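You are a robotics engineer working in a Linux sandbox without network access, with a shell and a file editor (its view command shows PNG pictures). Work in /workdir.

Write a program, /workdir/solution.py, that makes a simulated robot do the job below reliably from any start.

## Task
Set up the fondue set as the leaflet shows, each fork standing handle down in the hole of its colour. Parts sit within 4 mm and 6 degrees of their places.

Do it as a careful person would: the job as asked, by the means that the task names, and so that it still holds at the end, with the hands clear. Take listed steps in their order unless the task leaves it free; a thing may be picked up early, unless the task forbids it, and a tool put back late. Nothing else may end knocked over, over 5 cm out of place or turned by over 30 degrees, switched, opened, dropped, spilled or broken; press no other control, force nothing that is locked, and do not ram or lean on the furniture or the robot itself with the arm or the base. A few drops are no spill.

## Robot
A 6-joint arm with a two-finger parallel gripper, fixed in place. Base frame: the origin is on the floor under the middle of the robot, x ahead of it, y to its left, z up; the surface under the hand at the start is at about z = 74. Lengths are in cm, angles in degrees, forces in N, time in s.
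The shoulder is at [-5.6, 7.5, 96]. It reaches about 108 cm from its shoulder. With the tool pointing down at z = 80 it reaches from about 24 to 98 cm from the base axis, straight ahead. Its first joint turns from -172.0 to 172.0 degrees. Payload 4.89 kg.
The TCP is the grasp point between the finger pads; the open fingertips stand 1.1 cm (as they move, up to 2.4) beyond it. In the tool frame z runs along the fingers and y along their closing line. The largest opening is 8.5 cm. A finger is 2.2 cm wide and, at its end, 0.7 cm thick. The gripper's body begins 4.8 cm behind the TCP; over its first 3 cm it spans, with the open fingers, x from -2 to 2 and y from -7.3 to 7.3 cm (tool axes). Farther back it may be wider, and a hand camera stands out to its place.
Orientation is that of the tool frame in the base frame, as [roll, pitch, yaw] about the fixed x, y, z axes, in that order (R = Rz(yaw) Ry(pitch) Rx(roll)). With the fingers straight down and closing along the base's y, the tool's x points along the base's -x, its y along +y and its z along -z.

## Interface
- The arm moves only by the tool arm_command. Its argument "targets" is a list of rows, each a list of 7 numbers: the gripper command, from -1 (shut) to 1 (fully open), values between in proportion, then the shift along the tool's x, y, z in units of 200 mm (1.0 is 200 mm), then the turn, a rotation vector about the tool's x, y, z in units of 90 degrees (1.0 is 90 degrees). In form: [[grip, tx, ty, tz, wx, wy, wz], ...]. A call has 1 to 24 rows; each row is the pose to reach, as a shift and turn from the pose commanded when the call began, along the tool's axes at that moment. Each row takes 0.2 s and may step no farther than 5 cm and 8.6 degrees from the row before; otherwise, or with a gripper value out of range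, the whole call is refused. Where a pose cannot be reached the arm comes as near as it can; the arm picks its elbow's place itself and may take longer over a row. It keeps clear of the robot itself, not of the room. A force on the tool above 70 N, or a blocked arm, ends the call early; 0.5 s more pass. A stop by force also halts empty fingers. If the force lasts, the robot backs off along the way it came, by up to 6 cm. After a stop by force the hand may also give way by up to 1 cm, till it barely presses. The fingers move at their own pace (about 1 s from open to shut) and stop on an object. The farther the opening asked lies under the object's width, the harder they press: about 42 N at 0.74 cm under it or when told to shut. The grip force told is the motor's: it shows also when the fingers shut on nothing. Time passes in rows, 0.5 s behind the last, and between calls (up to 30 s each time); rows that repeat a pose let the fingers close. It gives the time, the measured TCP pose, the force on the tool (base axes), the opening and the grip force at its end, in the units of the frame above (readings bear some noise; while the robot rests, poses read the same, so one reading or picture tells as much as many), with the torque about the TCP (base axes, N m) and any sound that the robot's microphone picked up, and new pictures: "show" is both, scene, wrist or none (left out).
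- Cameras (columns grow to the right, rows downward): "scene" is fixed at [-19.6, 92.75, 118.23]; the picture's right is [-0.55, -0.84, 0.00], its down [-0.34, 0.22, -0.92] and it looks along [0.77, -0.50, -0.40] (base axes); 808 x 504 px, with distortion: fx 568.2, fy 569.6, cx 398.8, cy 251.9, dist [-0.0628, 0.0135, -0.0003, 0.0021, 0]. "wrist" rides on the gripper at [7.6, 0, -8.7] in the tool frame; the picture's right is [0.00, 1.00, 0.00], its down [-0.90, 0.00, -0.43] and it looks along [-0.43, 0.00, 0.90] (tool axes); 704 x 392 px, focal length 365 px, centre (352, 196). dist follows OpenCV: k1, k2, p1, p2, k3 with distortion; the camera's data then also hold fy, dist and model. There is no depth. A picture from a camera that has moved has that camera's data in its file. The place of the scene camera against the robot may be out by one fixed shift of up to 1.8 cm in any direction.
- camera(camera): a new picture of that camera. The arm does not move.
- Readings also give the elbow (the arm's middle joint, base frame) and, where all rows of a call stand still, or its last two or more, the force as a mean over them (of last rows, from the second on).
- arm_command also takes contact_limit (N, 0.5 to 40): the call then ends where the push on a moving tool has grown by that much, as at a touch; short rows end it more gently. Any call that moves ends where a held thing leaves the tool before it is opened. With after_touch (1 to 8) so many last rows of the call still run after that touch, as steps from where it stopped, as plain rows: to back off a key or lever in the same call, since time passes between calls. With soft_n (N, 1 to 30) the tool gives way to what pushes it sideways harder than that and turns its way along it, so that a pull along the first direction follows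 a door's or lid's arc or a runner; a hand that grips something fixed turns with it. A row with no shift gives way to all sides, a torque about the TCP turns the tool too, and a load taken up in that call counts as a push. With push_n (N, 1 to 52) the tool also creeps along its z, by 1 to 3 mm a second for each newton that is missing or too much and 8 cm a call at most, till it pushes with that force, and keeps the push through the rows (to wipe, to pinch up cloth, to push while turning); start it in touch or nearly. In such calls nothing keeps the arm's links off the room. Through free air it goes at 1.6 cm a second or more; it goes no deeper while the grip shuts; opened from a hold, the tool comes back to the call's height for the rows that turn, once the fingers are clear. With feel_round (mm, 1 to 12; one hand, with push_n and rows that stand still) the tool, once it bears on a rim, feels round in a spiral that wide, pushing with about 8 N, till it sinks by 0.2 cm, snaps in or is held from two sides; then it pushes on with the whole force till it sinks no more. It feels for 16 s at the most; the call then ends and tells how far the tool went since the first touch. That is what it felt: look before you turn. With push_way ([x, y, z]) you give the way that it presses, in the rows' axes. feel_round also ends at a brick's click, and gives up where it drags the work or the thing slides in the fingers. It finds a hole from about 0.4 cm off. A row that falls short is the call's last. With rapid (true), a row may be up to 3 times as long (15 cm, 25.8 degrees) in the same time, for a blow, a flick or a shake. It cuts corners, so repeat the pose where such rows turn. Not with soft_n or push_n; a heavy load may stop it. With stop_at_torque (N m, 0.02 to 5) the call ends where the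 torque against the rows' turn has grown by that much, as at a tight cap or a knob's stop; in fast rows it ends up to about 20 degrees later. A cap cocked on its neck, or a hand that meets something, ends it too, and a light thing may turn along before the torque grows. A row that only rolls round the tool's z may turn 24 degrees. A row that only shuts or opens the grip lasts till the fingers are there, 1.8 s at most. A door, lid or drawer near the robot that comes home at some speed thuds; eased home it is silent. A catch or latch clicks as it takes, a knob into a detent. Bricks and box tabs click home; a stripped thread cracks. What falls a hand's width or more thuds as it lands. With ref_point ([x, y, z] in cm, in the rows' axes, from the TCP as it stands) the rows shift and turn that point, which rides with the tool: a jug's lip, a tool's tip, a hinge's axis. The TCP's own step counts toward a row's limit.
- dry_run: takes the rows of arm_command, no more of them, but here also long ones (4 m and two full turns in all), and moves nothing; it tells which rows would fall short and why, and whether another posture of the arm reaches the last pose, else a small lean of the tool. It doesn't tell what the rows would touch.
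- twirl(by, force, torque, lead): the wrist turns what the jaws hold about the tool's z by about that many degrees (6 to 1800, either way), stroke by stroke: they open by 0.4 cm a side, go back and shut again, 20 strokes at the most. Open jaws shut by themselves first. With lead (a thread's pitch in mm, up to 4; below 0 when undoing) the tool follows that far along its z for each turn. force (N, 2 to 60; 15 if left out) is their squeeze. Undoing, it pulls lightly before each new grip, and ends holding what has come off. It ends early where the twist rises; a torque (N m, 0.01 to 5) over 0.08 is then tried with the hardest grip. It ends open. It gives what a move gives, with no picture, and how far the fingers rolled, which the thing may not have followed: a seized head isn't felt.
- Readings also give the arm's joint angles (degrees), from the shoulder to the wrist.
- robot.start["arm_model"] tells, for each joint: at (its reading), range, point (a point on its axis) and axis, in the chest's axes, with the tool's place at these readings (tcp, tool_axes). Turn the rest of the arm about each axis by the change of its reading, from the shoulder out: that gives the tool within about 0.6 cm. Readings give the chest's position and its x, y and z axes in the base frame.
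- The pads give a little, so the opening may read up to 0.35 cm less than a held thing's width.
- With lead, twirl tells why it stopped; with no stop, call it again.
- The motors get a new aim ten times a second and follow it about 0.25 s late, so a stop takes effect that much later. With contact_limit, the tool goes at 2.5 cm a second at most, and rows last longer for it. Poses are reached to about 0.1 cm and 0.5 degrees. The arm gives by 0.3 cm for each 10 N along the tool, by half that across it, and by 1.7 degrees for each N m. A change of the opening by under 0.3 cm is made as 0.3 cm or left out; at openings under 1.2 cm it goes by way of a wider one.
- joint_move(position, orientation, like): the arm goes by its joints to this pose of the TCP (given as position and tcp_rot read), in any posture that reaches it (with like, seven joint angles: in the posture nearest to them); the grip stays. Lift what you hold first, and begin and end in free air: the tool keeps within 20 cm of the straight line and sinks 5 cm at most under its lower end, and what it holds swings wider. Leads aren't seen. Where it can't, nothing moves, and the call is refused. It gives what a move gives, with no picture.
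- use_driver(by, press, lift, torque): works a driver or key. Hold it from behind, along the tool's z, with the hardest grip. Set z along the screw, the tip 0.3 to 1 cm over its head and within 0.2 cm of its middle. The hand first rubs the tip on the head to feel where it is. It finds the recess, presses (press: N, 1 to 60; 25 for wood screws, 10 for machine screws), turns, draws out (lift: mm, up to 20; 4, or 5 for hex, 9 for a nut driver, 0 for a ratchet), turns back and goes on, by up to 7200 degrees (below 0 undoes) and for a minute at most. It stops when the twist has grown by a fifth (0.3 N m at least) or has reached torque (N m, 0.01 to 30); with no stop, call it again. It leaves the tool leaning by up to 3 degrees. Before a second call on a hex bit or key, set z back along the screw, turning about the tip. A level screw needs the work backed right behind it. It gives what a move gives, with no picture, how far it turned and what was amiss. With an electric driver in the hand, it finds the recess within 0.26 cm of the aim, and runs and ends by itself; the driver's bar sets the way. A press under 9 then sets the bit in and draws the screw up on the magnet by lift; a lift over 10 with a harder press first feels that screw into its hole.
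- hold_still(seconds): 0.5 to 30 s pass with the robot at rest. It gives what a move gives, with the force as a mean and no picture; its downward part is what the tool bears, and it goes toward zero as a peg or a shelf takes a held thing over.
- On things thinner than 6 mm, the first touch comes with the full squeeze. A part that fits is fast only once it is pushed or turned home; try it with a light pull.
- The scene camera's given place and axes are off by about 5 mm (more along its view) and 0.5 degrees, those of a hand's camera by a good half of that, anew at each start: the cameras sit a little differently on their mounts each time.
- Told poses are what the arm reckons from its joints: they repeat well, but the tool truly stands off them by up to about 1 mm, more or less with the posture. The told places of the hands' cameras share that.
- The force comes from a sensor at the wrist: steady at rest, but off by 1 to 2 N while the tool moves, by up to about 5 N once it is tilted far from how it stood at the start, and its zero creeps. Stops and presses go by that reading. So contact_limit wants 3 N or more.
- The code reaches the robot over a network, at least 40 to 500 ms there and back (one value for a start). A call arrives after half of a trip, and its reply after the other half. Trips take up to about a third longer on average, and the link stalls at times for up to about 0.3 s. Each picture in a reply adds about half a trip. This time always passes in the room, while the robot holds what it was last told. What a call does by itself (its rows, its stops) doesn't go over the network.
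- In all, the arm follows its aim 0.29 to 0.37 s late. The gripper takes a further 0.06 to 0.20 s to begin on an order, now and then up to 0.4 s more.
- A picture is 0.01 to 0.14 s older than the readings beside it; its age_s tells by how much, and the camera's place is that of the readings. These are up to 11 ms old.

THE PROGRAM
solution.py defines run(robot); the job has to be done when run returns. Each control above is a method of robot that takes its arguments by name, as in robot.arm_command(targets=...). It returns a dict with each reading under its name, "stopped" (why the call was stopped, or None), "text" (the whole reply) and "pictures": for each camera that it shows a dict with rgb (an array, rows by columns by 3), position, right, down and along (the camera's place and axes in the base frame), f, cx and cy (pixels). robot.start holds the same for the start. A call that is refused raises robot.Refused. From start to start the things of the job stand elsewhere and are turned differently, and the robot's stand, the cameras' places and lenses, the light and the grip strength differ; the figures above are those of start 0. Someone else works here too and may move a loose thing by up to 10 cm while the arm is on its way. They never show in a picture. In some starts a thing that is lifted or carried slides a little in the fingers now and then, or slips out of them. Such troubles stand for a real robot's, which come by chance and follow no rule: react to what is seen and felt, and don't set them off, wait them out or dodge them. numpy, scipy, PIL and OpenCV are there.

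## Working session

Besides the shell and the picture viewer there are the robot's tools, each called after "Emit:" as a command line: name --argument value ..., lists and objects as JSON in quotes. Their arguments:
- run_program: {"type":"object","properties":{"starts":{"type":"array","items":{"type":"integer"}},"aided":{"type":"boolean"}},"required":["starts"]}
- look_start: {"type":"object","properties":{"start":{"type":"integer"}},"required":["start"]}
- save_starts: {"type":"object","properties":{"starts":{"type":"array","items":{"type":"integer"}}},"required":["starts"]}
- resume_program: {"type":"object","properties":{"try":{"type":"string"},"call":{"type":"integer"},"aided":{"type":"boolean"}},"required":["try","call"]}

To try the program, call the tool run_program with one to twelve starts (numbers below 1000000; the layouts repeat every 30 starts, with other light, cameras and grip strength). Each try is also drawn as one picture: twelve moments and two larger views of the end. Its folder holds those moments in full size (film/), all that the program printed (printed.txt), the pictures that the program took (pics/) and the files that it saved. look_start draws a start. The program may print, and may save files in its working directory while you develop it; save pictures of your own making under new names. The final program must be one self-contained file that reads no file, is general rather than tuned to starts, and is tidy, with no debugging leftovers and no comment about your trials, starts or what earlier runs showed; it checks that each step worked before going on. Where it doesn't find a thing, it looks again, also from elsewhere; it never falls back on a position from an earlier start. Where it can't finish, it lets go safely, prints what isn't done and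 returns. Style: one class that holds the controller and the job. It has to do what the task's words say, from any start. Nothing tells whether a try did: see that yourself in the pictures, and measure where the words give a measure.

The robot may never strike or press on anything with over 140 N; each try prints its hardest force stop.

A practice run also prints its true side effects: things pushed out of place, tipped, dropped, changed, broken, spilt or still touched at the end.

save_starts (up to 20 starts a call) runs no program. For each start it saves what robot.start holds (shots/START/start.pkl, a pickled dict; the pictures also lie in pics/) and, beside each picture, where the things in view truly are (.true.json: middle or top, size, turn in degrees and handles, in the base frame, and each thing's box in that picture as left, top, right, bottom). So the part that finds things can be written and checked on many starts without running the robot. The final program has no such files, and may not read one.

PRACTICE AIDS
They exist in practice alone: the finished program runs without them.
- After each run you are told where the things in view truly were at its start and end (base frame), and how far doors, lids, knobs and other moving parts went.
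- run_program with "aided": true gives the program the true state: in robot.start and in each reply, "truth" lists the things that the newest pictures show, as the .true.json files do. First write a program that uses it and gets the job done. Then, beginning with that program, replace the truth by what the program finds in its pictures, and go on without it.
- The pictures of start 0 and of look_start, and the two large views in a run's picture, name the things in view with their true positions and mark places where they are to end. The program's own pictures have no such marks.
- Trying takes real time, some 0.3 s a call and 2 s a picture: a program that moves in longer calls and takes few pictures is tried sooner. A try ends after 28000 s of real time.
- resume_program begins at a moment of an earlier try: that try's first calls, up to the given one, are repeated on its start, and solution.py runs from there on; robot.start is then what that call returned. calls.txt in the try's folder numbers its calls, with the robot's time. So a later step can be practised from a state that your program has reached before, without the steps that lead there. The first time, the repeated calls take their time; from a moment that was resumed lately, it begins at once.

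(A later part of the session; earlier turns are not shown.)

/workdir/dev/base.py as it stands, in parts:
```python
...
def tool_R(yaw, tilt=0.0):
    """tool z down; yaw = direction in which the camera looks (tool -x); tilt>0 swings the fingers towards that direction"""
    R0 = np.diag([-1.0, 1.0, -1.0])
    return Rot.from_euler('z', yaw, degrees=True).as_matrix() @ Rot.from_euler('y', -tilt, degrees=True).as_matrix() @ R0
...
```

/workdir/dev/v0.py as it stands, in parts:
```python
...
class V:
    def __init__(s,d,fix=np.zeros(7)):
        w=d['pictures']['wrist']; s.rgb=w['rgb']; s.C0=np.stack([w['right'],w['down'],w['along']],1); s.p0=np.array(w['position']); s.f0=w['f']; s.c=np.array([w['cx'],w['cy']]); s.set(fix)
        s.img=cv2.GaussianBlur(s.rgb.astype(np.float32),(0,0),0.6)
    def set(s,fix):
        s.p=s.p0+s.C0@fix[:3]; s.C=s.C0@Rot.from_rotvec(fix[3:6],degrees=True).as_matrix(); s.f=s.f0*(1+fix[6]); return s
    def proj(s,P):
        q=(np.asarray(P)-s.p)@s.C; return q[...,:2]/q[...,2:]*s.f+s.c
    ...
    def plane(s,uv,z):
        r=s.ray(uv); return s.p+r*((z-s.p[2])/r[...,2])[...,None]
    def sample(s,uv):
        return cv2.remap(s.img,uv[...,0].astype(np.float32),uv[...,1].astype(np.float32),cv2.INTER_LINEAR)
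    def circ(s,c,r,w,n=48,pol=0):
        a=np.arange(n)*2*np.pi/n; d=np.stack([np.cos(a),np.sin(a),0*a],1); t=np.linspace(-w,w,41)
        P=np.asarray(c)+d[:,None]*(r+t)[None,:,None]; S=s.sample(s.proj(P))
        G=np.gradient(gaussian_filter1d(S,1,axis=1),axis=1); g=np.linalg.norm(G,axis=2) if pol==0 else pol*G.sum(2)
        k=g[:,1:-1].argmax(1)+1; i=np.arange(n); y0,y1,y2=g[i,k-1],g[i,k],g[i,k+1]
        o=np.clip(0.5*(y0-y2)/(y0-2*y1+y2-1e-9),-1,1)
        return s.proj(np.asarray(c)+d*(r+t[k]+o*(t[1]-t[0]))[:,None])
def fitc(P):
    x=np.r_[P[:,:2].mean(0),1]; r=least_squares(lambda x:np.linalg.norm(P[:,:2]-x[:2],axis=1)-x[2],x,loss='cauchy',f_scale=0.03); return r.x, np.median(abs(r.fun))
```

Emit:
run_program --starts '[20,10,1]' --aided true

```text
start 20: the program ran to its end; ended at 114 s after 44 calls; force stops 0; side effects: none; picture: runs/005_start20/film.png
truly, at the start (base frame, cm): fondue board middle [47.6, 39.8, 75.4], turned -16.0 degrees; stand leg middle [18.0, 64.9, 79.4], turned -36.0 degrees; stand leg middle [22.9, 61.3, 79.4], turned -36.0 degrees; stand leg middle [27.8, 57.8, 79.4], turned -36.0 degrees; candle cup middle [14.2, 57.8, 75.2], turned -36.0 degrees; tea light middle [22.3, 51.9, 75.2], turned -36.0 degrees; pot ring middle [28.7, 69.5, 75.7], turned -36.0 degrees; fondue pot middle [73.4, 23.3, 77.6], turned -46.0 degrees; red fondue fork middle [62.0, 12.8, 76.0], turned 136.0 degrees; yellow fondue fork middle [64.9, 15.5, 76.0], turned 136.0 degrees; blue fondue fork middle [59.2, 10.0, 76.0], turned 136.0 degrees; pot tray middle [68.3, 18.5, 75.1], turned -46.0 degrees
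truly, at the end (base frame, cm): fondue board middle [47.6, 39.8, 75.4], turned -16.0 degrees; stand leg middle [18.0, 64.9, 79.4], turned -36.0 degrees; stand leg middle [22.9, 61.3, 79.4], turned -36.0 degrees; stand leg middle [27.8, 57.8, 79.4], turned -36.0 degrees; candle cup middle [14.2, 57.8, 75.2], turned -36.0 degrees; tea light middle [22.3, 51.9, 75.2], turned -36.0 degrees; pot ring middle [28.7, 69.5, 75.7], turned -36.0 degrees; fondue pot middle [73.4, 23.3, 77.6], turned -46.0 degrees; red fondue fork middle [62.0, 12.8, 76.0], turned 136.0 degrees; yellow fondue fork middle [64.9, 15.5, 76.0], turned 136.0 degrees; blue fondue fork middle [59.2, 10.0, 76.0], turned 136.0 degrees; pot tray middle [68.3, 18.5, 75.1], turned -46.0 degrees; burner tray middle [24.1, 63.0, 75.0], turned -36.0 degrees; fondue set leaflet middle [69.3, 64.4, 87.3], turned -46.0 degrees
0.5 6.44
0 4.23
-0.4 2.52
-0.7 1.25
-1 0.0

start 10: the program ran to its end; ended at 109 s after 44 calls; force stops 0; side effects: none; picture: runs/005_start10/film.png
truly, at the start (base frame, cm): fondue board middle [43.7, 44.1, 75.4], turned -39.0 degrees; stand leg middle [15.1, 68.6, 79.4], turned -44.0 degrees; stand leg middle [19.4, 64.5, 79.4], turned -44.0 degrees; stand leg middle [23.8, 60.3, 79.4], turned -44.0 degrees; candle cup middle [10.3, 62.1, 75.2], turned -44.0 degrees; tea light middle [17.5, 55.2, 75.2], turned -44.0 degrees; pot ring middle [26.4, 71.7, 75.7], turned -44.0 degrees; fondue pot middle [70.1, 25.6, 77.6], turned -50.0 degrees; red fondue fork middle [58.1, 15.8, 76.0], turned 132.0 degrees; yellow fondue fork middle [61.1, 18.4, 76.0], turned 132.0 degrees; blue fondue fork middle [55.0, 13.2, 76.0], turned 132.0 degrees; burner tray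 middle [20.8, 65.9, 75.0], turned -44.0 degrees
truly, at the end (base frame, cm): fondue board middle [43.7, 44.1, 75.4], turned -39.0 degrees; stand leg middle [15.1, 68.6, 79.4], turned -44.0 degrees; stand leg middle [19.4, 64.5, 79.4], turned -44.0 degrees; stand leg middle [23.8, 60.3, 79.4], turned -44.0 degrees; candle cup middle [10.3, 62.1, 75.2], turned -44.0 degrees; tea light middle [17.5, 55.2, 75.2], turned -44.0 degrees; pot ring middle [26.4, 71.7, 75.7], turned -44.0 degrees; fondue pot middle [70.1, 25.6, 77.6], turned -50.0 degrees; red fondue fork middle [58.1, 15.8, 76.0], turned 132.0 degrees; yellow fondue fork middle [61.1, 18.4, 76.0], turned 132.0 degrees; blue fondue fork middle [55.0, 13.2, 76.0], turned 132.0 degrees; pot tray middle [64.7, 21.1, 75.1], turned -50.0 degrees; burner tray middle [20.8, 65.9, 75.0], turned -44.0 degrees; fondue set leaflet middle [68.0, 66.7, 87.3], turned -61.0 degrees
0.5 6.42
0 4.26
-0.4 2.51
-0.7 1.25
-1 0.0

start 1: the program ran to its end; ended at 114 s after 44 calls; force stops 0; side effects: none; picture: runs/005_start1/film.png
truly, at the start (base frame, cm): fondue board middle [33.8, 50.0, 75.4], turned -41.0 degrees; stand leg middle [2.9, 71.8, 79.4], turned -36.0 degrees; stand leg middle [7.8, 68.3, 79.4], turned -36.0 degrees; stand leg middle [12.7, 64.8, 79.4], turned -36.0 degrees; candle cup middle [-0.9, 64.7, 75.2], turned -36.0 degrees; tea light middle [7.2, 58.9, 75.2], turned -36.0 degrees; pot ring middle [13.7, 76.4, 75.7], turned -36.0 degrees; fondue pot middle [60.3, 28.2, 77.6], turned -63.0 degrees; red fondue fork middle [46.4, 21.3, 76.0], turned 119.0 degrees; yellow fondue fork middle [50.0, 23.2, 76.0], turned 119.0 degrees; blue fondue fork middle [42.8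, 19.5, 76.0], turned 119.0 degrees; burner tray middle [9.0, 69.9, 75.0], turned -36.0 degrees
truly, at the end (base frame, cm): fondue board middle [33.8, 50.0, 75.4], turned -41.0 degrees; stand leg middle [2.9, 71.8, 79.4], turned -36.0 degrees; stand leg middle [7.8, 68.3, 79.4], turned -36.0 degrees; stand leg middle [12.7, 64.8, 79.4], turned -36.0 degrees; candle cup middle [-0.9, 64.7, 75.2], turned -36.0 degrees; tea light middle [7.2, 58.9, 75.2], turned -36.0 degrees; pot ring middle [13.7, 76.4, 75.7], turned -36.0 degrees; fondue pot middle [60.3, 28.2, 77.6], turned -63.0 degrees; red fondue fork middle [46.4, 21.3, 76.0], turned 119.0 degrees; yellow fondue fork middle [50.0, 23.2, 76.0], turned 119.0 degrees; blue fondue fork middle [42.8, 19.5, 76.0], turned 119.0 degrees; pot tray middle [54.0, 25.0, 75.1], turned -63.0 degrees; burner tray middle [9.0, 69.9, 75.0], turned -36.0 degrees; fondue set leaflet middle [55.4, 72.4, 87.3], turned -36.0 degrees
STOP time: 20.0
position: [30.95, 47.42, 100.77]
tcp_rot: [179.6, 0.6, 52.8]
force: [-0.3, 0.4, -0.5]
torque: [-0.07, -0.04, 0.0]
opening: 8.52
finger_force: 0.1
joint angles: [48.0, 7.0, 0.0, 102.5, 109.0, 90.4, 175.2]
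elbow: [9.0, 4.29, 138.2]
out of reach, approached as far as the arm can: row 12 (row 12: joint 6 at its end (1 is at the shoulder); short by 1.3 cm and 8.0 degrees)
joints allow a turn about the tool's z of: [0.0, -350.0]
chest position: [0.01, 0.02, 96.02]
chest axes: [[1.0, 0.0, 0.0], [0.0, 1.0, 0.0], [0.0, 0.0, 1.0]]
STOP time: 21.0
position: [31.55, 47.76, 99.96]
tcp_rot: [179.8, -1.9, 52.4]
force: [0.0, 0.1, 1.0]
torque: [-0.02, -0.02, 0.03]
opening: 8.52
finger_force: 0.1
joint angles: [47.5, 7.0, 0.0, 104.4, 113.4, 90.0, 175.2]
elbow: [9.0, 4.29, 138.2]
out of reach, approached as far as the arm can: row 1 (row 1: joint 6 at its end (1 is at the shoulder); short by 1.1 cm and 3.0 degrees)
joints allow a turn about the tool's z of: [0.0, -350.0]
chest position: [0.01, 0.02, 96.02]
chest axes: [[1.0, 0.0, 0.0], [0.0, 1.0, 0.0], [0.0, 0.0, 1.0]]
0.5 6.43
0 4.25
-0.4 2.52
-0.7 1.32
-1 0.0
```

```bash
cd /workdir; cat > dev/fitboard.py <<'EOF'
import sys; sys.path.insert(0,'dev')
from v0 import *
out={}
for run in ('005_start20','005_start10','005_start1'):
    L=pickle.load(open(f'runs/{run}/log.pkl','rb')); T={t['name']:t for d in L for t in d['truth']}
    vs=[V(d) for d in L[1:8]]
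    a=np.radians(T['fondue board']['yaw']); Rb=np.array([[np.cos(a),-np.sin(a)],[np.sin(a),np.cos(a)]]); b=np.array(T['fondue board']['centre'][:2])
    M=np.array([[-8.1,-2.95],[-3,5.9],[2.1,-2.95],[-3,0],[9,-5.1],[9,0],[9,5.1]])
    P=np.c_[M@Rb.T+b,[76.8]*7]
    rad=[.65,.65,.65,2.5,1.4,1.4,1.4]
    fix=np.zeros(7)
    for it in range(4):
        obs=[]
        for i,v in enumerate(vs):
            for j in range(7):
                c=P[j].copy()
                if it==0 and j!=3:
                    g=np.stack(np.meshgrid(np.linspace(-1,1,41),np.linspace(-1,1,41),[0]),-1)[:,:,0]+c
                    S=cv2.GaussianBlur(v.sample(v.proj(g)).sum(2),(0,0),6); k=np.unravel_index(S.argmin(),S.shape); c=g[k]
                if it==0 and j==3: continue
                uv=v.circ(c,rad[j],0.25,pol=1 if j<4 else 0); x,e=fitc(v.plane(uv,c[2]))
                ok=e<0.015 and abs(x[2]-rad[j])<0.15 and np.linalg.norm(x[:2]-c[:2])<0.5
                if ok and j!=3: obs.append((i,j,uv))
                if it==3 and j==3: print('recess',x,e)
        def res(x):
            out=[]
            for v in vs: v.set(np.r_[x[:6],x[-1]*FF])
            for i,j,uv in obs:
                q=vs[i].plane(uv,x[6]); out.append((np.linalg.norm(q[:,:2]-x[7+3*j:9+3*j],axis=1)-x[9+3*j])*5/x[-2]*0+(np.linalg.norm(q[:,:2]-x[7+3*j:9+3*j],axis=1)-x[9+3*j]))
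            return np.r_[np.concatenate(out),x[:3]*0.03,x[3:6]*0.03,(x[6]-76.8)*0.03,x[-1]*0.1,(x[7+9:7+12]-x0[7+9:7+12])]
        FF=int(sys.argv[1])
        x0=np.r_[fix[:6],76.8,np.c_[P[:,:2],rad].ravel(),1,0]
        r=least_squares(res,x0,loss='cauchy',f_scale=0.03); fix[:6]=r.x[:6]; fix[6]=r.x[-1]*FF; res(r.x)
        H=r.x[7:-2].reshape(-1,3); P=np.c_[H[:,:2],[r.x[6]]*7]; rad=H[:,2]; P[3]=P[:3].mean(0)
    print(run,r.x[:7],r.x[-1],np.median(abs(r.fun)),len(obs)); out[run]=fix
    u=P[6,:2]-P[4,:2];u/=np.linalg.norm(u); R2=np.array([[u[1],u[0]],[-u[0],u[1]]]); print(np.c_[(P[:,:2]-b)@Rb,(P[:,:2]-P[3,:2])@R2,rad])
    for i,v in enumerate(vs):
        print(i,np.array([fitc(v.plane(uv,P[0,2]))[0][:2]-P[j,:2] for ii,j,uv in obs if ii==i]).mean(0),end=' ')
    print()
pickle.dump(out,open('dev/fix.pkl','wb'))
EOF
python3 dev/fitboard.py 1 | grep -v recess;python3 dev/fitboard.py 0
```

```text
005_start20 [ 0.282 -0.153  0.267 -0.38  -0.045  0.189 76.764] 0.005000271864613635 0.01104866153482742 37
[[-7.895 -2.856 -5.006 -2.886  0.627]
 [-2.828  5.777  0.001  5.782  0.622]
 [ 2.116 -2.935  5.005 -2.896  0.627]
 [-2.869 -0.005  0.     0.     2.5  ]
 [ 8.874 -5.078 11.778 -4.992  1.353]
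 [ 8.908 -0.088 11.777 -0.002  1.352]
 [ 8.943  4.904 11.778  4.99   1.348]]
0 [-0.005 -0.003] 1 [-0.002 -0.001] 2 [0.001 0.005] 3 [0.004 0.   ] 4 [ 0.003 -0.009] 5 [0.001 0.002] 6 [-0.002  0.005] 
005_start10 [ 0.162  0.107 -0.112 -0.046  0.167 -0.42  76.691] 0.023624734399406253 0.013245088340598454 38
[[-7.853 -2.941 -4.916 -2.835  0.61 ]
 [-2.899  5.544 -0.001  5.673  0.608]
 [ 1.979 -2.99   4.916 -2.838  0.609]
 [-2.924 -0.129  0.     0.     2.5  ]
 [ 8.625 -5.08  11.571 -4.898  1.332]
 [ 8.638 -0.173 11.562  0.009  1.328]
 [ 8.67   4.727 11.571  4.908  1.331]]
0 [ 0.007 -0.015] 1 [-0.015  0.008] 2 [-0.006 -0.005] 3 [ 0.008 -0.004] 4 [0.01  0.003] 5 [ 0.003 -0.01 ] 6 [-0.001  0.011] 
005_start1 [ 0.002  0.336 -0.294  0.155  0.19   0.233 76.799] -0.0005130748554185486 0.012493142476948216 38
[[-7.957 -2.746 -5.022 -2.901  0.637]
 [-2.9    5.935 -0.001  5.801  0.634]
 [ 2.087 -2.788  5.023 -2.901  0.636]
 [-2.923  0.134  0.     0.     2.5  ]
 [ 8.873 -4.915 11.818 -4.998  1.355]
 [ 8.895  0.092 11.818  0.008  1.353]
 [ 8.915  5.1   11.818  5.017  1.349]]
0 [ 0.009 -0.007] 1 [ 0.013 -0.023] 2 [0.01  0.004] 3 [-0.003 -0.001] 4 [0.001 0.012] 5 [-0.017  0.006] 6 [-0.011  0.005] 
recess [44.83  40.576  2.561] 0.014257466552696663
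recess [44.832 40.572  2.545] 0.005869593682953367
recess [44.823 40.614  2.532] 0.008833867450338095
recess [44.847 40.602  2.55 ] 0.009432909068024742
recess [44.826 40.588  2.564] 0.009945208251944004
recess [44.808 40.56   2.543] 0.01154295188798704
recess [44.856 40.577  2.55 ] 0.009403239947298747
005_start20 [ 0.284 -0.151  0.283 -0.379 -0.048  0.18  76.773] 0.0 0.010866194010948793 35
[[-7.925 -2.868 -5.023 -2.9    0.63 ]
 [-2.843  5.8   -0.003  5.805  0.627]
 [ 2.122 -2.946  5.025 -2.905  0.63 ]
 [-2.882 -0.005  0.     0.     2.5  ]
 [ 8.904 -5.095 11.822 -5.005  1.356]
 [ 8.945 -0.088 11.827  0.002  1.357]
 [ 8.976  4.924 11.822  5.014  1.355]]
0 [-0.004 -0.003] 1 [ 0.    -0.002] 2 [0.005 0.004] 3 [0.002 0.001] 4 [ 0.002 -0.007] 5 [-0.    -0.001] 6 [-0.003  0.005] 
recess [41.292 45.835  2.566] 0.00913569176262663
recess [41.273 45.856  2.546] 0.004928848965020327
recess [41.252 45.901  2.537] 0.00841730448509903
recess [41.325 45.887  2.554] 0.012633582805676946
recess [41.299 45.879  2.565] 0.00812973305468967
recess [41.248 45.799  2.536] 0.01144076350115597
recess [41.311 45.855  2.55 ] 0.011116626161118193
005_start10 [ 0.157  0.122 -0.144 -0.022  0.194 -0.761 76.721] 0.0 0.013565303996490252 34
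[[-8.018 -3.054 -5.026 -2.906  0.625]
 [-3.004  5.664 -0.008  5.81   0.623]
 [ 2.041 -3.048  5.034 -2.904  0.624]
 [-2.994 -0.146  0.     0.     2.5  ]
 [ 8.851 -5.136 11.842 -4.996  1.364]
 [ 8.846 -0.122 11.84   0.018  1.362]
 [ 8.846  4.899 11.842  5.039  1.363]]
0 [ 0.008 -0.018] 1 [-0.011  0.007] 2 [-0.003 -0.007] 3 [ 0.013 -0.003] 4 [0.012 0.008] 5 [ 0.005 -0.015] 6 [-0.011  0.015] 
recess [31.699 51.996  2.563] 0.011646586991880925
recess [31.693 51.982  2.548] 0.006023960818615004
recess [31.675 52.038  2.537] 0.006150126717578974
recess [31.693 52.026  2.546] 0.009203470685827941
recess [31.684 52.028  2.559] 0.009656652660153808
recess [31.639 51.987  2.542] 0.007664535978783027
recess [31.698 52.005  2.549] 0.007105106584252008
005_start1 [ 0.003  0.336 -0.303  0.156  0.188  0.236 76.798] 0.0 0.012596577118695884 39
[[-7.957 -2.746 -5.023 -2.9    0.637]
 [-2.898  5.934 -0.     5.801  0.634]
 [ 2.088 -2.788  5.023 -2.901  0.636]
 [-2.922  0.133  0.     0.     2.5  ]
 [ 8.874 -4.917 11.817 -5.001  1.353]
 [ 8.895  0.09  11.817  0.006  1.351]
 [ 8.916  5.1   11.817  5.016  1.349]]
0 [ 0.009 -0.007] 1 [ 0.013 -0.022] 2 [0.009 0.003] 3 [-0.003 -0.001] 4 [0.001 0.013] 5 [-0.017  0.006] 6 [-0.01   0.006] 
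```

```bash
cd /workdir; cat > dev/fitparts.py <<'EOF'
import sys; sys.path.insert(0,'dev')
from v0 import *
FX=pickle.load(open('dev/fix.pkl','rb'))
for run in ('005_start20','005_start10','005_start1'):
    L=pickle.load(open(f'runs/{run}/log.pkl','rb')); T={t['name']:t for d in L for t in d['truth']}
    vs=[V(d,FX[run]) for d in L]
    A=[];b=[]
    for d in L:
        w=d['pictures']['wrist']; R=Rot.from_euler('xyz',d['tcp_rot'],degrees=True).as_matrix(); b.append(w['position']-np.array(d['position'])-R@[7.63,0,-8.674])
    print(run,'d',np.mean(b,0),np.std(b,0))
    def multi(name,ids,c,r,w,pol=0):
        x=np.r_[c,r]
        for it in range(3):
            ob=[(vs[i],vs[i].circ(x[:3],x[3],w if it==0 else w/2,pol=pol)) for i in ids]
            f=lambda x:np.concatenate([np.linalg.norm(v.plane(uv,x[2])[:,:2]-x[:2],axis=1)-x[3] for v,uv in ob])
            R=least_squares(f,x,loss='cauchy',f_scale=0.03); x=R.x
        print('  ',name,x,'vs truth',x[:2]-np.array(c[:2]),'%.3f'%np.median(abs(R.fun))); return x
    c=T['pot ring']['centre']
    x=multi('ring out',[8,12,13],[*c[:2],76.1],6.9,.3); multi('ring in',[8,12,13],[*c[:2],76.1],4.4,.4)
    for k in range(3):
        a=np.radians(T['pot ring']['yaw']+90+120*k); h=multi(' hole',[12,13],[x[0]+5.8*np.cos(a),x[1]+5.8*np.sin(a),76.1],.38,.25); print(np.hypot(*(h[:2]-x[:2])))
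    multi('tea',[14,15,16],[*T['tea light']['centre'][:2],76.0],1.9,.25)
    multi('cup',[14,15,16],[*T['candle cup']['centre'][:2],76.0],2.4,.2)
    p=T['fondue pot']; a=np.radians(p['yaw']); c=np.array(p['centre'][:2])+2.4*np.array([np.cos(a),np.sin(a)])
    multi('pot',[17,20,21],[*c,80.8],5.55,.4,pol=-1)
    for t in L[9]['truth']:
        if t['name']=='stand leg': multi('leg',[9,10],[*t['centre'][:2],83.2],.6,.2)
    if run=='005_start20':
        def ortho(v,c,z,h,s):
            g=np.arange(-h,h,1/s); G=np.stack(np.meshgrid(c[0]+g,c[1]-g,[z]),-1)[:,:,0]; return v.sample(v.proj(G))
        f=T['red fondue fork']; a=np.radians(f['yaw']); h=np.array([np.cos(a),np.sin(a),0]); n=np.array([-h[1],h[0],0])
        G=np.array(f['centre'])+np.arange(-12,12,.02)[None,:,None]*h-np.arange(-6,6,.02)[:,None,None]*n
        im=vs[18].sample(vs[18].proj(G)).astype(np.uint8)
        for k in range(-12,12): cv2.line(im,((k+12)*50,290),((k+12)*50,310),(0,255,0)); cv2.putText(im,str(k),((k+12)*50,360),0,.5,(0,0,0))
        cv2.imwrite('/tmp/z.png',im[:,:,::-1])
EOF
python3 dev/fitparts.py; P=runs/005_start20/pics; ls $P/*scene.png; python3 - <<'EOF'
import pickle,cv2,numpy as np
L=pickle.load(open('/workdir/runs/005_start10/log.pkl','rb'))
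ims=[d['pictures']['scene']['rgb'][:330,100:560] for d in L if 'scene' in d['pictures']]
a=np.hstack(ims); 
b=np.hstack([cv2.resize(L[i]['pictures']['wrist']['rgb'],(460,256)) for i in (-5,-3,-2)])
cv2.imwrite('/tmp/m.png',(255*(np.vstack([a,b])[:,:,::-1]/255.)**.6).astype(np.uint8))
EOF
```

```text
005_start20 d [ 0.091 -0.067 -0.026] [0.014 0.015 0.017]
   ring out [28.933 69.385 75.916  6.932] vs truth [ 0.233 -0.115] 0.022
   ring in [28.935 69.376 75.998  4.454] vs truth [ 0.235 -0.124] 0.022
    hole [32.34  74.098 75.999  0.424] vs truth [-0.002  0.021] 0.014
5.816077307793753
    hole [23.141 70.001 76.001  0.437] vs truth [-0.024  0.011] 0.015
5.825388209386163
    hole [31.284 64.075 76.013  0.418] vs truth [-0.008 -0.011] 0.011
5.807114408828612
   tea [22.408 51.879 76.106  1.898] vs truth [ 0.108 -0.021] 0.017
   cup [14.241 57.795 75.798  2.327] vs truth [ 0.041 -0.005] 0.028
   pot [75.238 21.398 80.522  5.481] vs truth [ 0.17  -0.175] 0.024
   leg [18.217 64.828 83.236  0.602] vs truth [ 0.217 -0.072] 0.009
   leg [23.059 61.301 83.272  0.606] vs truth [0.159 0.001] 0.014
   leg [27.908 57.776 83.213  0.605] vs truth [ 0.108 -0.024] 0.014
005_start10 d [-0.103 -0.01  -0.025] [0.012 0.013 0.015]
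   ring out [26.297 71.63  75.912  6.931] vs truth [-0.103 -0.07 ] 0.025
   ring in [26.305 71.637 75.953  4.461] vs truth [-0.095 -0.063] 0.027
    hole [30.306 75.857 75.938  0.422] vs truth [-0.021  0.054] 0.021
5.824656079690596
    hole [20.598 73.078 75.847  0.384] vs truth [-0.072  0.045] 0.026
5.880607161853432
    hole [27.932 66.066 75.977  0.428] vs truth [0.036 0.011] 0.016
5.799133161721639
   tea [17.477 55.166 76.016  1.912] vs truth [-0.023 -0.034] 0.013
   cup [10.336 62.079 75.748  2.321] vs truth [ 0.036 -0.021] 0.030
   pot [71.531 23.671 80.527  5.476] vs truth [-0.111 -0.09 ] 0.016
   leg [15.01  68.548 83.106  0.604] vs truth [-0.09  -0.052] 0.008
   leg [19.379 64.4   83.135  0.602] vs truth [-0.021 -0.1  ] 0.011
   leg [23.714 60.25  83.168  0.604] vs truth [-0.086 -0.05 ] 0.016
005_start1 d [ 0.062  0.067 -0.024] [0.021 0.016 0.015]
   ring out [13.751 76.503 76.021  6.914] vs truth [0.051 0.103] 0.019
   ring in [13.734 76.506 75.563  4.368] vs truth [0.034 0.106] 0.030
    hole [17.119 81.201 76.121  0.428] vs truth [-0.041  0.006] 0.016
5.781038268181039
    hole [ 7.966 77.093 76.091  0.431] vs truth [-0.017 -0.016] 0.019
5.814941488162531
    hole [16.118 71.216 76.072  0.436] vs truth [0.008 0.011] 0.015
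5.792823475815379
   tea [ 7.311 58.971 76.133  1.9  ] vs truth [0.111 0.071] 0.014
   cup [-0.885 64.745 75.998  2.303] vs truth [0.015 0.045] 0.030
   pot [61.477 26.063 80.599  5.456] vs truth [0.087 0.001] 0.010
   leg [ 3.025 71.885 83.202  0.6  ] vs truth [0.125 0.085] 0.020
   leg [ 7.935 68.381 83.25   0.606] vs truth [0.135 0.081] 0.020
   leg [12.787 64.882 83.241  0.602] vs truth [0.087 0.082] 0.032
runs/005_start20/pics/000_scene.png
runs/005_start20/pics/051_scene.png
runs/005_start20/pics/052_scene.png
runs/005_start20/pics/061_scene.png
```

View /tmp/z.png

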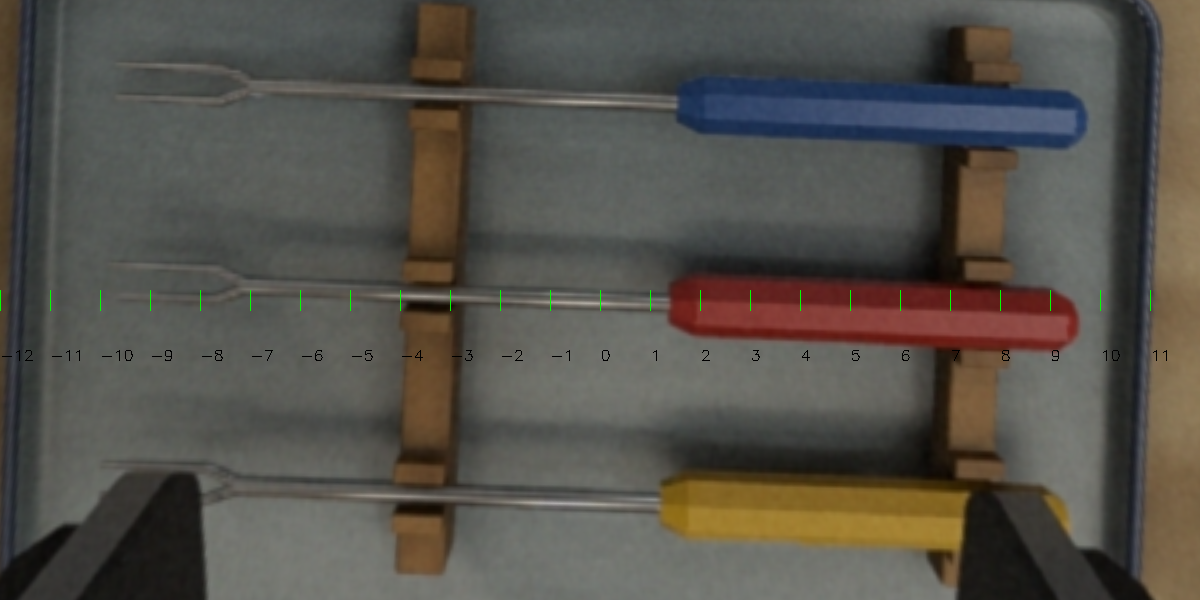

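View /tmp/m.png

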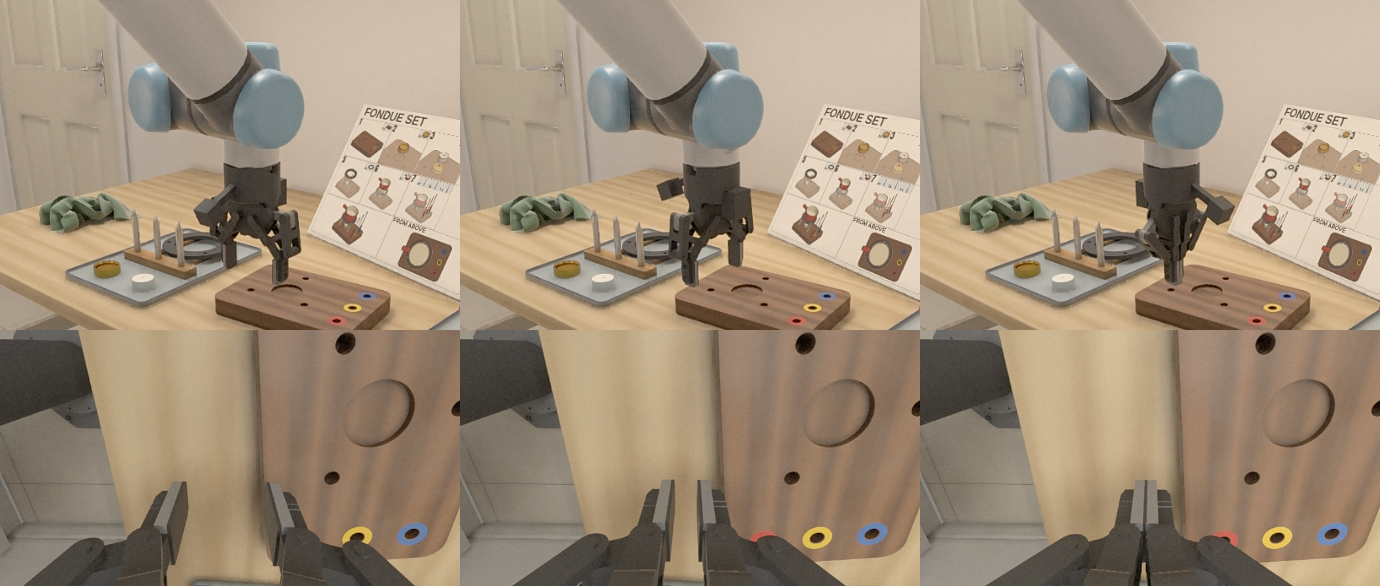

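```bash
cd /workdir; cat > dev/ik.py <<'EOF'
import sys; sys.path.insert(0,'dev')
from base import *
def ik(p,R):
    a=R[:,2]; W=np.asarray(p)-24.2*a; x,y=W[0]-6,W[1]; rho=np.hypot(x,y)
    t=np.arctan2(y,x)-np.arcsin(13.4/rho); u=np.array([np.cos(t),np.sin(t),0]); n=np.array([-u[1],u[0],0])
    e=np.cross(n,a); s=np.linalg.norm(e); e/=s; W1=W+10*e
    d=np.hypot((W1-[6,0,0])@u,W1[2]-96)
    j5=np.degrees(np.arccos(a@n)); j6=np.degrees(np.arctan2(-e@R[:,1],e@R[:,0]))
    return np.degrees(t),d,j5,j6,W1[2]
if __name__=='__main__':
    L=pickle.load(open('runs/004_start23/log.pkl','rb'))
    for d in L[::3]: print(np.round(ik(d['position'],Rot.from_euler('xyz',d['tcp_rot'],degrees=True).as_matrix()),1),d['joint angles'])
    for s in range(30):
        T={t['name']:t for f in('scene','wrist') for t in json.load(open(f'shots/{s}/pics/000_{f}.true.json'))['things']}
        b=T['fondue board']; a=np.radians(b['yaw']); x=np.array([np.cos(a),np.sin(a),0]); y=np.array([-x[1],x[0],0])
        p=np.array([*b['centre'][:2],83])+8.9*x+5*y
        o='%2d %4d'%(s,b['yaw'])
        for tilt in (45,55,65):
            r=ik(p,tool_R(b['yaw']+180,tilt)); o+=' | %d: d %.1f j5 %3.0f j6 %4.0f z %.0f'%(tilt,*r[1:])
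        f=T['yellow fondue fork']; r=ik(f['centre'],tool_R(f['yaw'],25)); o+=' || d %.1f j5 %3.0f j6 %4.0f'%r[1:4]
        r=ik(p,tool_R(b['yaw']+90,60)); o+=' || side d %.1f j5 %3.0f j6 %4.0f z %.0f'%r[1:]
        print(o)
EOF
python3 dev/ik.py
```

```text
[ 22.2  63.   78.2 -26.6 107.1] [22.2, 42.1, 0.0, 79.2, 143.4, 78.1, -26.6]
[ 26.1  68.8  79.7 -22.9 115. ] [26.1, 42.7, 0.0, 65.5, 131.0, 79.6, -23.0]
[ 28.3  56.2  92.8 -16.5 115.5] [28.3, 25.5, 0.0, 93.2, 109.0, 92.8, -16.5]
[ 28.4  56.2  93.  -16.5 115.5] [28.4, 25.5, 0.0, 93.3, 109.3, 92.9, -16.5]
[ 63.8  37.2 100.7  15.8 101.8] [63.8, 22.5, 0.0, 126.0, 182.0, 100.6, 15.7]
[ 50.4  58.1  80.   95.7 112.6] [50.4, 31.0, 0.0, 89.5, 121.5, 80.0, 95.6]
[ 59.8  41.4  90.1  14.8 103. ] [59.8, 24.6, 0.0, 119.3, 143.8, 90.1, 14.8]
[ -12.    53.9   67.7 -134.2  106.5] [-12.0, 32.5, 0.0, 97.7, 109.8, 67.7, -134.2]
[ 5.1 38.1 93.6  3.6 95. ] [5.0, 33.6, 0.0, 124.7, 203.0, 93.5, 3.6]
 0  -39 | 45: d 72.1 j5  54 j6 -134 z 105 | 55: d 74.1 j5  48 j6 -141 z 103 | 65: d 76.5 j5  44 j6 -151 z 101 || d 63.0 j5  71 j6 -133 || side d 49.2 j5  63 j6  -17 z 87
 1  -41 | 45: d 52.6 j5  50 j6 -124 z 104 | 55: d 53.9 j5  44 j6 -132 z 102 | 65: d 55.7 j5  38 j6 -143 z 100 || d 39.6 j5  68 j6 -120 || side d 34.0 j5  77 j6   -8 z 87
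 2  -40 | 45: d 74.6 j5  51 j6 -127 z 104 | 55: d 76.3 j5  45 j6 -135 z 103 | 65: d 78.3 j5  39 j6 -145 z 101 || d 65.7 j5  69 j6 -123 || side d 53.7 j5  70 j6  -12 z 87
 3  -58 | 45: d 57.7 j5  49 j6 -119 z 103 | 55: d 58.7 j5  41 j6 -127 z 102 | 65: d 60.3 j5  35 j6 -138 z 100 || d 65.0 j5  78 j6 -152 || side d 40.4 j5  82 j6   -5 z 86
 4  -49 | 45: d 67.6 j5  51 j6 -127 z 104 | 55: d 69.1 j5  45 j6 -135 z 103 | 65: d 71.2 j5  39 j6 -145 z 101 || d 63.1 j5  74 j6 -143 || side d 47.0 j5  71 j6  -11 z 87
 5  -58 | 45: d 49.6 j5  47 j6 -113 z 103 | 55: d 50.2 j5  39 j6 -121 z 101 | 65: d 51.4 j5  32 j6 -132 z 99 || d 53.8 j5  78 j6 -153 || side d 35.4 j5  90 j6   -0 z 86
 6  -31 | 45: d 81.3 j5  59 j6 -142 z 106 | 55: d 83.8 j5  54 j6 -149 z 104 | 65: d 86.5 j5  50 j6 -157 z 102 || d 70.2 j5  74 j6 -142 || side d 56.1 j5  53 j6  -26 z 87
 7  -35 | 45: d 61.9 j5  55 j6 -135 z 105 | 55: d 64.0 j5  49 j6 -143 z 103 | 65: d 66.3 j5  45 j6 -152 z 101 || d 53.6 j5  77 j6 -150 || side d 39.0 j5  62 j6  -18 z 87
 8  -16 | 45: d 79.9 j5  64 j6 -151 z 106 | 55: d 82.9 j5  61 j6 -157 z 104 | 65: d 85.7 j5  58 j6 -163 z 102 || d 66.3 j5  72 j6 -136 || side d 52.9 j5  43 j6  -39 z 88
 9  -68 | 45: d 54.0 j5  46 j6 -108 z 102 | 55: d 54.3 j5  38 j6 -115 z 100 | 65: d 55.3 j5  30 j6 -126 z 99 || d 61.7 j5  77 j6 -149 || side d 40.9 j5  93 j6    2 z 86
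10  -39 | 45: d 59.5 j5  55 j6 -135 z 105 | 55: d 61.4 j5  49 j6 -142 z 103 | 65: d 63.7 j5  45 j6 -152 z 101 || d 52.2 j5  72 j6 -137 || side d 36.7 j5  63 j6  -17 z 87
11  -55 | 45: d 67.9 j5  48 j6 -116 z 103 | 55: d 68.8 j5  40 j6 -124 z 101 | 65: d 70.3 j5  33 j6 -135 z 100 || d 71.4 j5  77 j6 -150 || side d 50.6 j5  82 j6   -5 z 86
12  -37 | 45: d 66.0 j5  54 j6 -134 z 105 | 55: d 68.0 j5  48 j6 -142 z 103 | 65: d 70.3 j5  44 j6 -151 z 101 || d 54.9 j5  68 j6 -122 || side d 43.3 j5  63 j6  -17 z 87
13  -61 | 45: d 60.1 j5  48 j6 -114 z 103 | 55: d 60.9 j5  40 j6 -122 z 101 | 65: d 62.2 j5  32 j6 -133 z 99 || d 62.8 j5  69 j6 -123 || side d 44.1 j5  85 j6   -3 z 86
14  -67 | 45: d 45.9 j5  46 j6 -104 z 102 | 55: d 45.9 j5  37 j6 -112 z 100 | 65: d 46.6 j5  29 j6 -123 z 98 || d 49.7 j5  74 j6 -141 || side d 35.4 j5  99 j6    5 z 86
15  -60 | 45: d 59.1 j5  49 j6 -118 z 103 | 55: d 60.0 j5  41 j6 -126 z 102 | 65: d 61.6 j5  34 j6 -137 z 100 || d 61.5 j5  74 j6 -141 || side d 41.9 j5  82 j6   -5 z 86
16  -26 | 45: d 71.7 j5  59 j6 -143 z 106 | 55: d 74.2 j5  54 j6 -149 z 104 | 65: d 76.8 j5  50 j6 -157 z 102 || d 57.9 j5  76 j6 -148 || side d 46.5 j5  53 j6  -26 z 87
17  -43 | 45: d 55.6 j5  56 j6 -138 z 105 | 55: d 57.7 j5  51 j6 -146 z 104 | 65: d 60.1 j5  47 j6 -154 z 101 || d 54.7 j5  77 j6 -150 || side d 31.9 j5  58 j6  -21 z 87
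18  -78 | 45: d 42.6 j5  48 j6 -114 z 103 | 55: d 43.1 j5  40 j6 -123 z 101 | 65: d 44.4 j5  33 j6 -134 z 100 || d 56.0 j5  74 j6 -141 || side d 29.4 j5  92 j6    1 z 86
19  -54 | 45: d 55.6 j5  47 j6 -113 z 103 | 55: d 56.3 j5  39 j6 -121 z 101 | 65: d 57.6 j5  32 j6 -132 z 99 || d 54.2 j5  69 j6 -124 || side d 40.4 j5  87 j6   -2 z 86
20  -16 | 45: d 69.5 j5  66 j6 -154 z 106 | 55: d 72.5 j5  63 j6 -159 z 105 | 65: d 75.4 j5  60 j6 -165 z 102 || d 56.3 j5  74 j6 -143 || side d 41.6 j5  39 j6  -45 z 89
21  -51 | 45: d 59.5 j5  49 j6 -120 z 104 | 55: d 60.6 j5  42 j6 -128 z 102 | 65: d 62.3 j5  36 j6 -139 z 100 || d 58.9 j5  71 j6 -133 || side d 41.5 j5  79 j6   -6 z 86
22  -44 | 45: d 65.7 j5  53 j6 -131 z 105 | 55: d 67.5 j5  47 j6 -139 z 103 | 65: d 69.7 j5  42 j6 -149 z 101 || d 57.4 j5  68 j6 -120 || side d 43.8 j5  66 j6  -15 z 87
23  -42 | 45: d 64.1 j5  56 j6 -138 z 105 | 55: d 66.3 j5  51 j6 -146 z 104 | 65: d 68.7 j5  47 j6 -154 z 101 || d 55.6 j5  70 j6 -129 || side d 40.0 j5  58 j6  -21 z 87
24  -53 | 45: d 47.1 j5  49 j6 -120 z 104 | 55: d 48.0 j5  42 j6 -129 z 102 | 65: d 49.7 j5  36 j6 -140 z 100 || d 46.1 j5  73 j6 -138 || side d 30.8 j5  83 j6   -4 z 86
25  -42 | 45: d 66.2 j5  50 j6 -124 z 104 | 55: d 67.7 j5  43 j6 -132 z 102 | 65: d 69.6 j5  38 j6 -143 z 100 || d 60.3 j5  70 j6 -128 || side d 46.4 j5  74 j6  -10 z 87
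26  -44 | 45: d 59.3 j5  54 j6 -134 z 105 | 55: d 61.3 j5  49 j6 -142 z 103 | 65: d 63.6 j5  44 j6 -151 z 101 || d 58.3 j5  79 j6 -155 || side d 36.8 j5  63 j6  -17 z 87
27  -40 | 45: d 64.8 j5  52 j6 -128 z 104 | 55: d 66.5 j5  45 j6 -136 z 103 | 65: d 68.6 j5  40 j6 -146 z 101 || d 55.1 j5  72 j6 -137 || side d 43.9 j5  70 j6  -12 z 87
28  -49 | 45: d 59.5 j5  49 j6 -120 z 104 | 55: d 60.6 j5  42 j6 -128 z 102 | 65: d 62.3 j5  35 j6 -139 z 100 || d 53.9 j5  73 j6 -138 || side d 41.5 j5  80 j6   -6 z 86
29  -65 | 45: d 50.8 j5  48 j6 -117 z 103 | 55: d 51.6 j5  41 j6 -125 z 102 | 65: d 53.1 j5  34 j6 -136 z 100 || d 58.4 j5  75 j6 -146 || side d 35.0 j5  85 j6   -3 z 86
```

```bash
cd /workdir; cat > dev/proto.py <<'EOF'
import numpy as np, pickle, json
from scipy.spatial.transform import Rotation as Rot
np.set_printoptions(precision=2,suppress=True,linewidth=200)
def tool_R(yaw, tilt=0.0):
    return Rot.from_euler('z', yaw, degrees=True).as_matrix() @ Rot.from_euler('y', -tilt, degrees=True).as_matrix() @ np.diag([-1.0, 1.0, -1.0])
def tip(w): return 1.1+np.sqrt(5.67**2-(3.7-(8.5-w)/2)**2)-4.3
def dirv(a): return np.array([np.cos(np.radians(a)),np.sin(np.radians(a)),0])
Z=np.array([0,0,1.])
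class C:
    def __init__(s, robot):
        s.r = robot; s.w=8.5; s.log=[]; s.T={}; s.take(robot.start)
    def take(s,d):
        s.last=d; s.p=np.array(d['position']); s.R=Rot.from_euler('xyz', d['tcp_rot'], degrees=True).as_matrix()
        k=0
        for t in d.get('truth',[]):
            n=t['name']
            if n=='stand leg': n=f'leg{k}'; k+=1
            s.T[n]=t
    def move(s, p=None, R=None, w=None, step=4.0, astep=8.0, show=None, hold=0, tag='', **kw):
        p = s.p if p is None else np.array(p, float); R = s.R if R is None else R
        if w is not None: s.w = w
        p0, R0 = s.p.copy(), s.R.copy()
        rv = Rot.from_matrix(R0.T @ R).as_rotvec()
        n = max(1, int(np.ceil(max(np.linalg.norm(p - p0) / step, np.degrees(np.linalg.norm(rv)) / astep))))
        poses = [(p0 + (p - p0) * k / n, R0 @ Rot.from_rotvec(rv * k / n).as_matrix()) for k in range(1, n + 1)] + [(p, R)] * hold
        while poses:
            ch, poses = poses[:24], poses[24:]
            rows = [[float(s.w/4.25-1)] + (s.R.T @ (q - s.p) / 20).tolist() + (Rot.from_matrix(s.R.T @ Q).as_rotvec() / (np.pi / 2)).tolist() for q, Q in ch]
            a = dict(kw)
            if show and not poses: a['show'] = show
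            s.take(s.r.arm_command(targets=rows, **a))
            if s.last['stopped'] or 'out of reach' in s.last['text']:
                print('STOP', s.last['stopped'], [l for l in s.last['text'].split('\n') if 'reach' in l]); break
        d=s.last
        if tag: print('%-12s t%.0f'%(tag,d['time']),s.p,'err',s.p-p,'F',d['force'],'T',d['torque'],'op',d['opening'],d['finger_force'])
        if show: s.log.append(dict(d,tag=tag))
        return d
    def tr(s,n):
        t=s.T[n]; print('      ',n,t['centre'],t['yaw'],t['tilt'],t['foot_top_z']); return np.array(t['centre'],float)
    def fetch(s,n,pose,w0,w1):
        p,R=pose(); s.move([*s.p[:2],max(s.p[2],100)]); s.move([*p[:2],100],R,w=w0); s.move(p+6*Z,show='wrist',tag='above '+n)
        p,R=pose(); s.move(p+6*Z,R); s.move(p,R,step=2,show='wrist',tag='at',hold=1); s.tr(n)
        s.move(w=w1,hold=4,tag='grip'); g=s.p.copy()
        s.move(g+4*Z,step=1,show='wrist',tag='lift',hold=2); s.tr(n); return g,R
    def put(s,n,p,R,w,zc=92,above=1.0,lim=4):
        s.move([*s.p[:2],zc]); s.move([*p[:2],zc],R,tag='carry'); s.move(p+(above+2)*Z,hold=1); s.move(p+above*Z,hold=2,show='wrist',tag='over'); s.tr(n)
        s.move(p-0.5*Z,step=0.15,contact_limit=lim,tag='down',show='wrist'); s.tr(n)
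        s.move(w=w,hold=3,tag='open'); s.move(s.p-R[:,2]*6,step=2,show='wrist',tag='clear'); s.tr(n)
def run(robot):
    c=C(robot)
    try: job(c)
    finally: pickle.dump(c.log,open('log.pkl','wb'))
def job(c):
    def board():
        b=c.T['fondue board']; x=dirv(b['yaw']); return np.array([*b['centre'][:2],0])-2.9*x,b['yaw']
    def at(n,z): return np.array([*c.tr(n)[:2],z])
    R=tool_R(45)
    c.fetch('candle cup',lambda:(at('candle cup',75.2+tip(4.8)),R),6.8,4.0)
    c.put('candle cup',board()[0]+Z*(76.4+0.8+tip(4.8)),R,6.0)
    c.fetch('tea light',lambda:(at('tea light',75.4+tip(3.8)),R),5.8,3.4)
    c.put('tea light',board()[0]+Z*(77.0+1.0+tip(3.8)),R,5.0,above=1.5)
    for k in range(3):
        n=f'leg{k}'
        c.fetch(n,lambda:(at(n,82.6),R),3.2,0.0)
        o,a=board()
        c.put(n,o+5.8*dirv(a+90+120*k)+Z*(74.8+8.2),R,3.2,zc=96,above=2.5)
    def ring():
        a=c.T['pot ring']['yaw']; return at('pot ring',75.0+tip(2.45))+5.675*dirv(a+150+120*kk),tool_R(a+150+120*kk+90)
    kk=1
    g,Rr=c.fetch('pot ring',ring,4.5,0)
    o,a=board(); a+=150+120*kk
    c.put('pot ring',o+5.675*dirv(a)+Z*(83.6-0.3+tip(2.45)),tool_R(a+90),4.0,zc=96,above=1.8)
    def pot():
        a=c.T['fondue pot']['yaw']; return at('fondue pot',78.3+tip(.5))+(2.4+5.4)*dirv(a),tool_R(a+90)
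    c.fetch('fondue pot',pot,3.0,0)
    o,a=board()
    c.put('fondue pot',o+5.4*dirv(a)+Z*(84.0+3.9+tip(.5)),tool_R(a+90),2.5,zc=98,above=1.5)
    for n,y in (('blue',5),('yellow',0),('red',-5)):
        n+=' fondue fork'
        def fork():
            f=c.T[n]; R=tool_R(f['yaw'],25); return c.tr(n)+3.8*dirv(f['yaw'])-R[:,2]*1.55,R
        g,R=c.fetch(n,fork,2.8,0)
        o,a=board(); R2=tool_R(a,-65); h=o+11.8*dirv(a)+y*dirv(a+90)
        p=h+Z*(74.8+5.8)-R2[:,2]*1.55
        c.move([*c.p[:2],95]); q=p+8*dirv(a); q[2]=95
        c.move((c.p+q)/2,tool_R(a+90,-20)); c.move(q,R2,show='both',tag='turned'); c.tr(n)
        c.put(n,p,R2,2.8,zc=88,above=2.6)
        c.move(c.p+8*dirv(a)); c.move([*c.p[:2],98]); c.move(R=tool_R(a+90,-20))
    c.move([*c.p[:2],108]); o,a=board(); c.move(o+Z*108,tool_R(45),show='both')
    for n in c.T: c.tr(n) if 'yaw' in c.T[n] else 0
EOF
cp dev/proto.py solution.py
```

```text
(no output)
```

Emit:
run_program --starts '[10]' --aided true

```text
start 10: the program ran to its end; ended at 319 s after 160 calls; force stops 0; side effects: none; picture: runs/006_start10/film.png
truly, at the start (base frame, cm): fondue board middle [43.7, 44.1, 75.4], turned -39.0 degrees; stand leg middle [15.1, 68.6, 79.4], turned -44.0 degrees; stand leg middle [19.4, 64.5, 79.4], turned -44.0 degrees; stand leg middle [23.8, 60.3, 79.4], turned -44.0 degrees; candle cup middle [10.3, 62.1, 75.2], turned -44.0 degrees; tea light middle [17.5, 55.2, 75.2], turned -44.0 degrees; pot ring middle [26.4, 71.7, 75.7], turned -44.0 degrees; fondue pot middle [70.1, 25.6, 77.6], turned -50.0 degrees; red fondue fork middle [58.1, 15.8, 76.0], turned 132.0 degrees; yellow fondue fork middle [61.1, 18.4, 76.0], turned 132.0 degrees; blue fondue fork middle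 [55.0, 13.2, 76.0], turned 132.0 degrees; burner tray middle [20.8, 65.9, 75.0], turned -44.0 degrees
truly, at the end (base frame, cm): fondue board middle [43.7, 44.1, 75.4], turned -39.0 degrees; stand leg middle [35.5, 46.8, 79.6], turned -39.0 degrees; stand leg middle [43.5, 40.4, 79.6], turned -39.0 degrees; candle cup middle [41.5, 46.0, 77.0], turned -44.0 degrees; tea light middle [41.6, 46.0, 77.9], turned -43.0 degrees; pot ring middle [25.9, 71.2, 75.7], turned -44.0 degrees; fondue pot middle [39.9, 47.5, 83.4], turned -43.0 degrees; red fondue fork middle [47.4, 34.6, 84.2], turned 141.0 degrees; yellow fondue fork middle [50.6, 38.5, 84.2], turned 141.0 degrees; blue fondue fork middle [53.7, 42.4, 84.2], turned 141.0 degrees; fondue set leaflet middle [68.0, 66.7, 87.3], turned -61.0 degrees; burner tray middle [21.4, 66.5, 75.0], turned -44.0 degrees
.0, -0.4] T [0.04, -0.06, -0.02] op 2.81 0.0
       red fondue fork [58.1, 15.8, 76.0] 130.0 90 [75.4, 76.6]
at           t285 [56.08 18.14 77.37] err [ 0.   -0.07 -0.03] F [-0.6, 0.0, -0.4] T [0.05, -0.05, 0.0] op 2.81 0.1
       red fondue fork [58.1, 15.8, 76.0] 130.0 90 [75.4, 76.6]
grip         t287 [56.08 18.14 77.38] err [0.   0.   0.01] F [-0.6, 0.1, -0.3] T [0.03, -0.07, 0.02] op 1.18 44.0
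lift         t289 [56.07 18.16 81.42] err [-0.01  0.02  0.04] F [-0.6, 0.1, -1.1] T [0.06, -0.04, 0.0] op 1.18 43.6
       red fondue fork [58.1, 15.8, 80.0] -166.0 90 [79.4, 80.6]
turned       t298 [54.82 28.67 94.98] err [ 0.04 -0.02 -0.02] F [-1.9, 0.7, -1.4] T [0.09, -0.02, -0.01] op 1.18 43.6
       red fondue fork [53.7, 29.6, 98.2] 140.0 0 [88.6, 107.8]
carry        t300 [48.53 33.73 88.03] err [-0.03  0.    0.03] F [-1.8, 0.6, -1.8] T [0.12, 0.04, 0.0] op 1.18 43.8
over         t303 [48.62 33.68 83.83] err [ 0.06 -0.05 -0.03] F [-1.7, 1.0, -1.7] T [0.08, 0.03, 0.07] op 1.18 44.1
       red fondue fork [47.5, 34.6, 87.0] 140.0 0 [77.4, 96.6]
STOP stopped in row 8: the force on the tool changed by as much as was asked; the commanded pose now lies on the row's line, as far along as the tool got []
down         t305 [48.56 33.75 82.92] err [-0.    0.02  2.16] F [-2.2, 0.8, -1.8] T [0.08, 0.07, 0.01] op 1.18 43.8
       red fondue fork [47.5, 34.7, 86.1] 140.0 0 [76.5, 95.7]
open         t307 [48.56 33.75 82.92] err [0. 0. 0.] F [-2.0, 0.6, -1.4] T [0.1, 0.02, -0.01] op 2.81 0.1
clear        t309 [52.81 30.32 85.49] err [ 0.02 -0.01  0.03] F [-1.9, 1.0, -1.4] T [0.06, 0.03, 0.03] op 2.81 0.0
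       red fondue fork [47.5, 34.6, 84.2] 141.0 0 [74.6, 93.8]
       fondue board [43.7, 44.1, 75.4] -39.0 0 [74.0, 76.8]
       leg0 [35.5, 46.8, 79.6] -39.0 3 [74.6, 84.6]
       leg1 [43.5, 40.4, 79.6] -39.0 3 [74.6, 84.6]
       leg2 [43.5, 40.4, 79.6] -39.0 3 [74.6, 84.6]
       candle cup [41.5, 46.0, 77.0] -44.0 0 [76.2, 77.8]
       tea light [41.6, 46.0, 77.9] -43.0 0 [77.1, 78.8]
       pot ring [25.9, 71.2, 75.7] -44.0 0 [75.3, 76.1]
       fondue pot [39.9, 47.5, 83.4] -43.0 23 [76.6, 90.2]
       red fondue fork [47.4, 34.6, 84.2] 141.0 0 [74.6, 93.8]
       yellow fondue fork [50.6, 38.5, 84.2] 141.0 0 [74.6, 93.8]
       blue fondue fork [53.7, 42.4, 84.2] 141.0 0 [74.6, 93.8]
       burner tray [21.4, 66.5, 75.0] -44.0 0 [74.0, 76.0]
       fondue set leaflet [68.0, 66.7, 87.3] -61.0 0 [74.0, 100.5]
       pot tray [64.7, 21.1, 75.1] -50.0 0 [74.0, 76.3]
```

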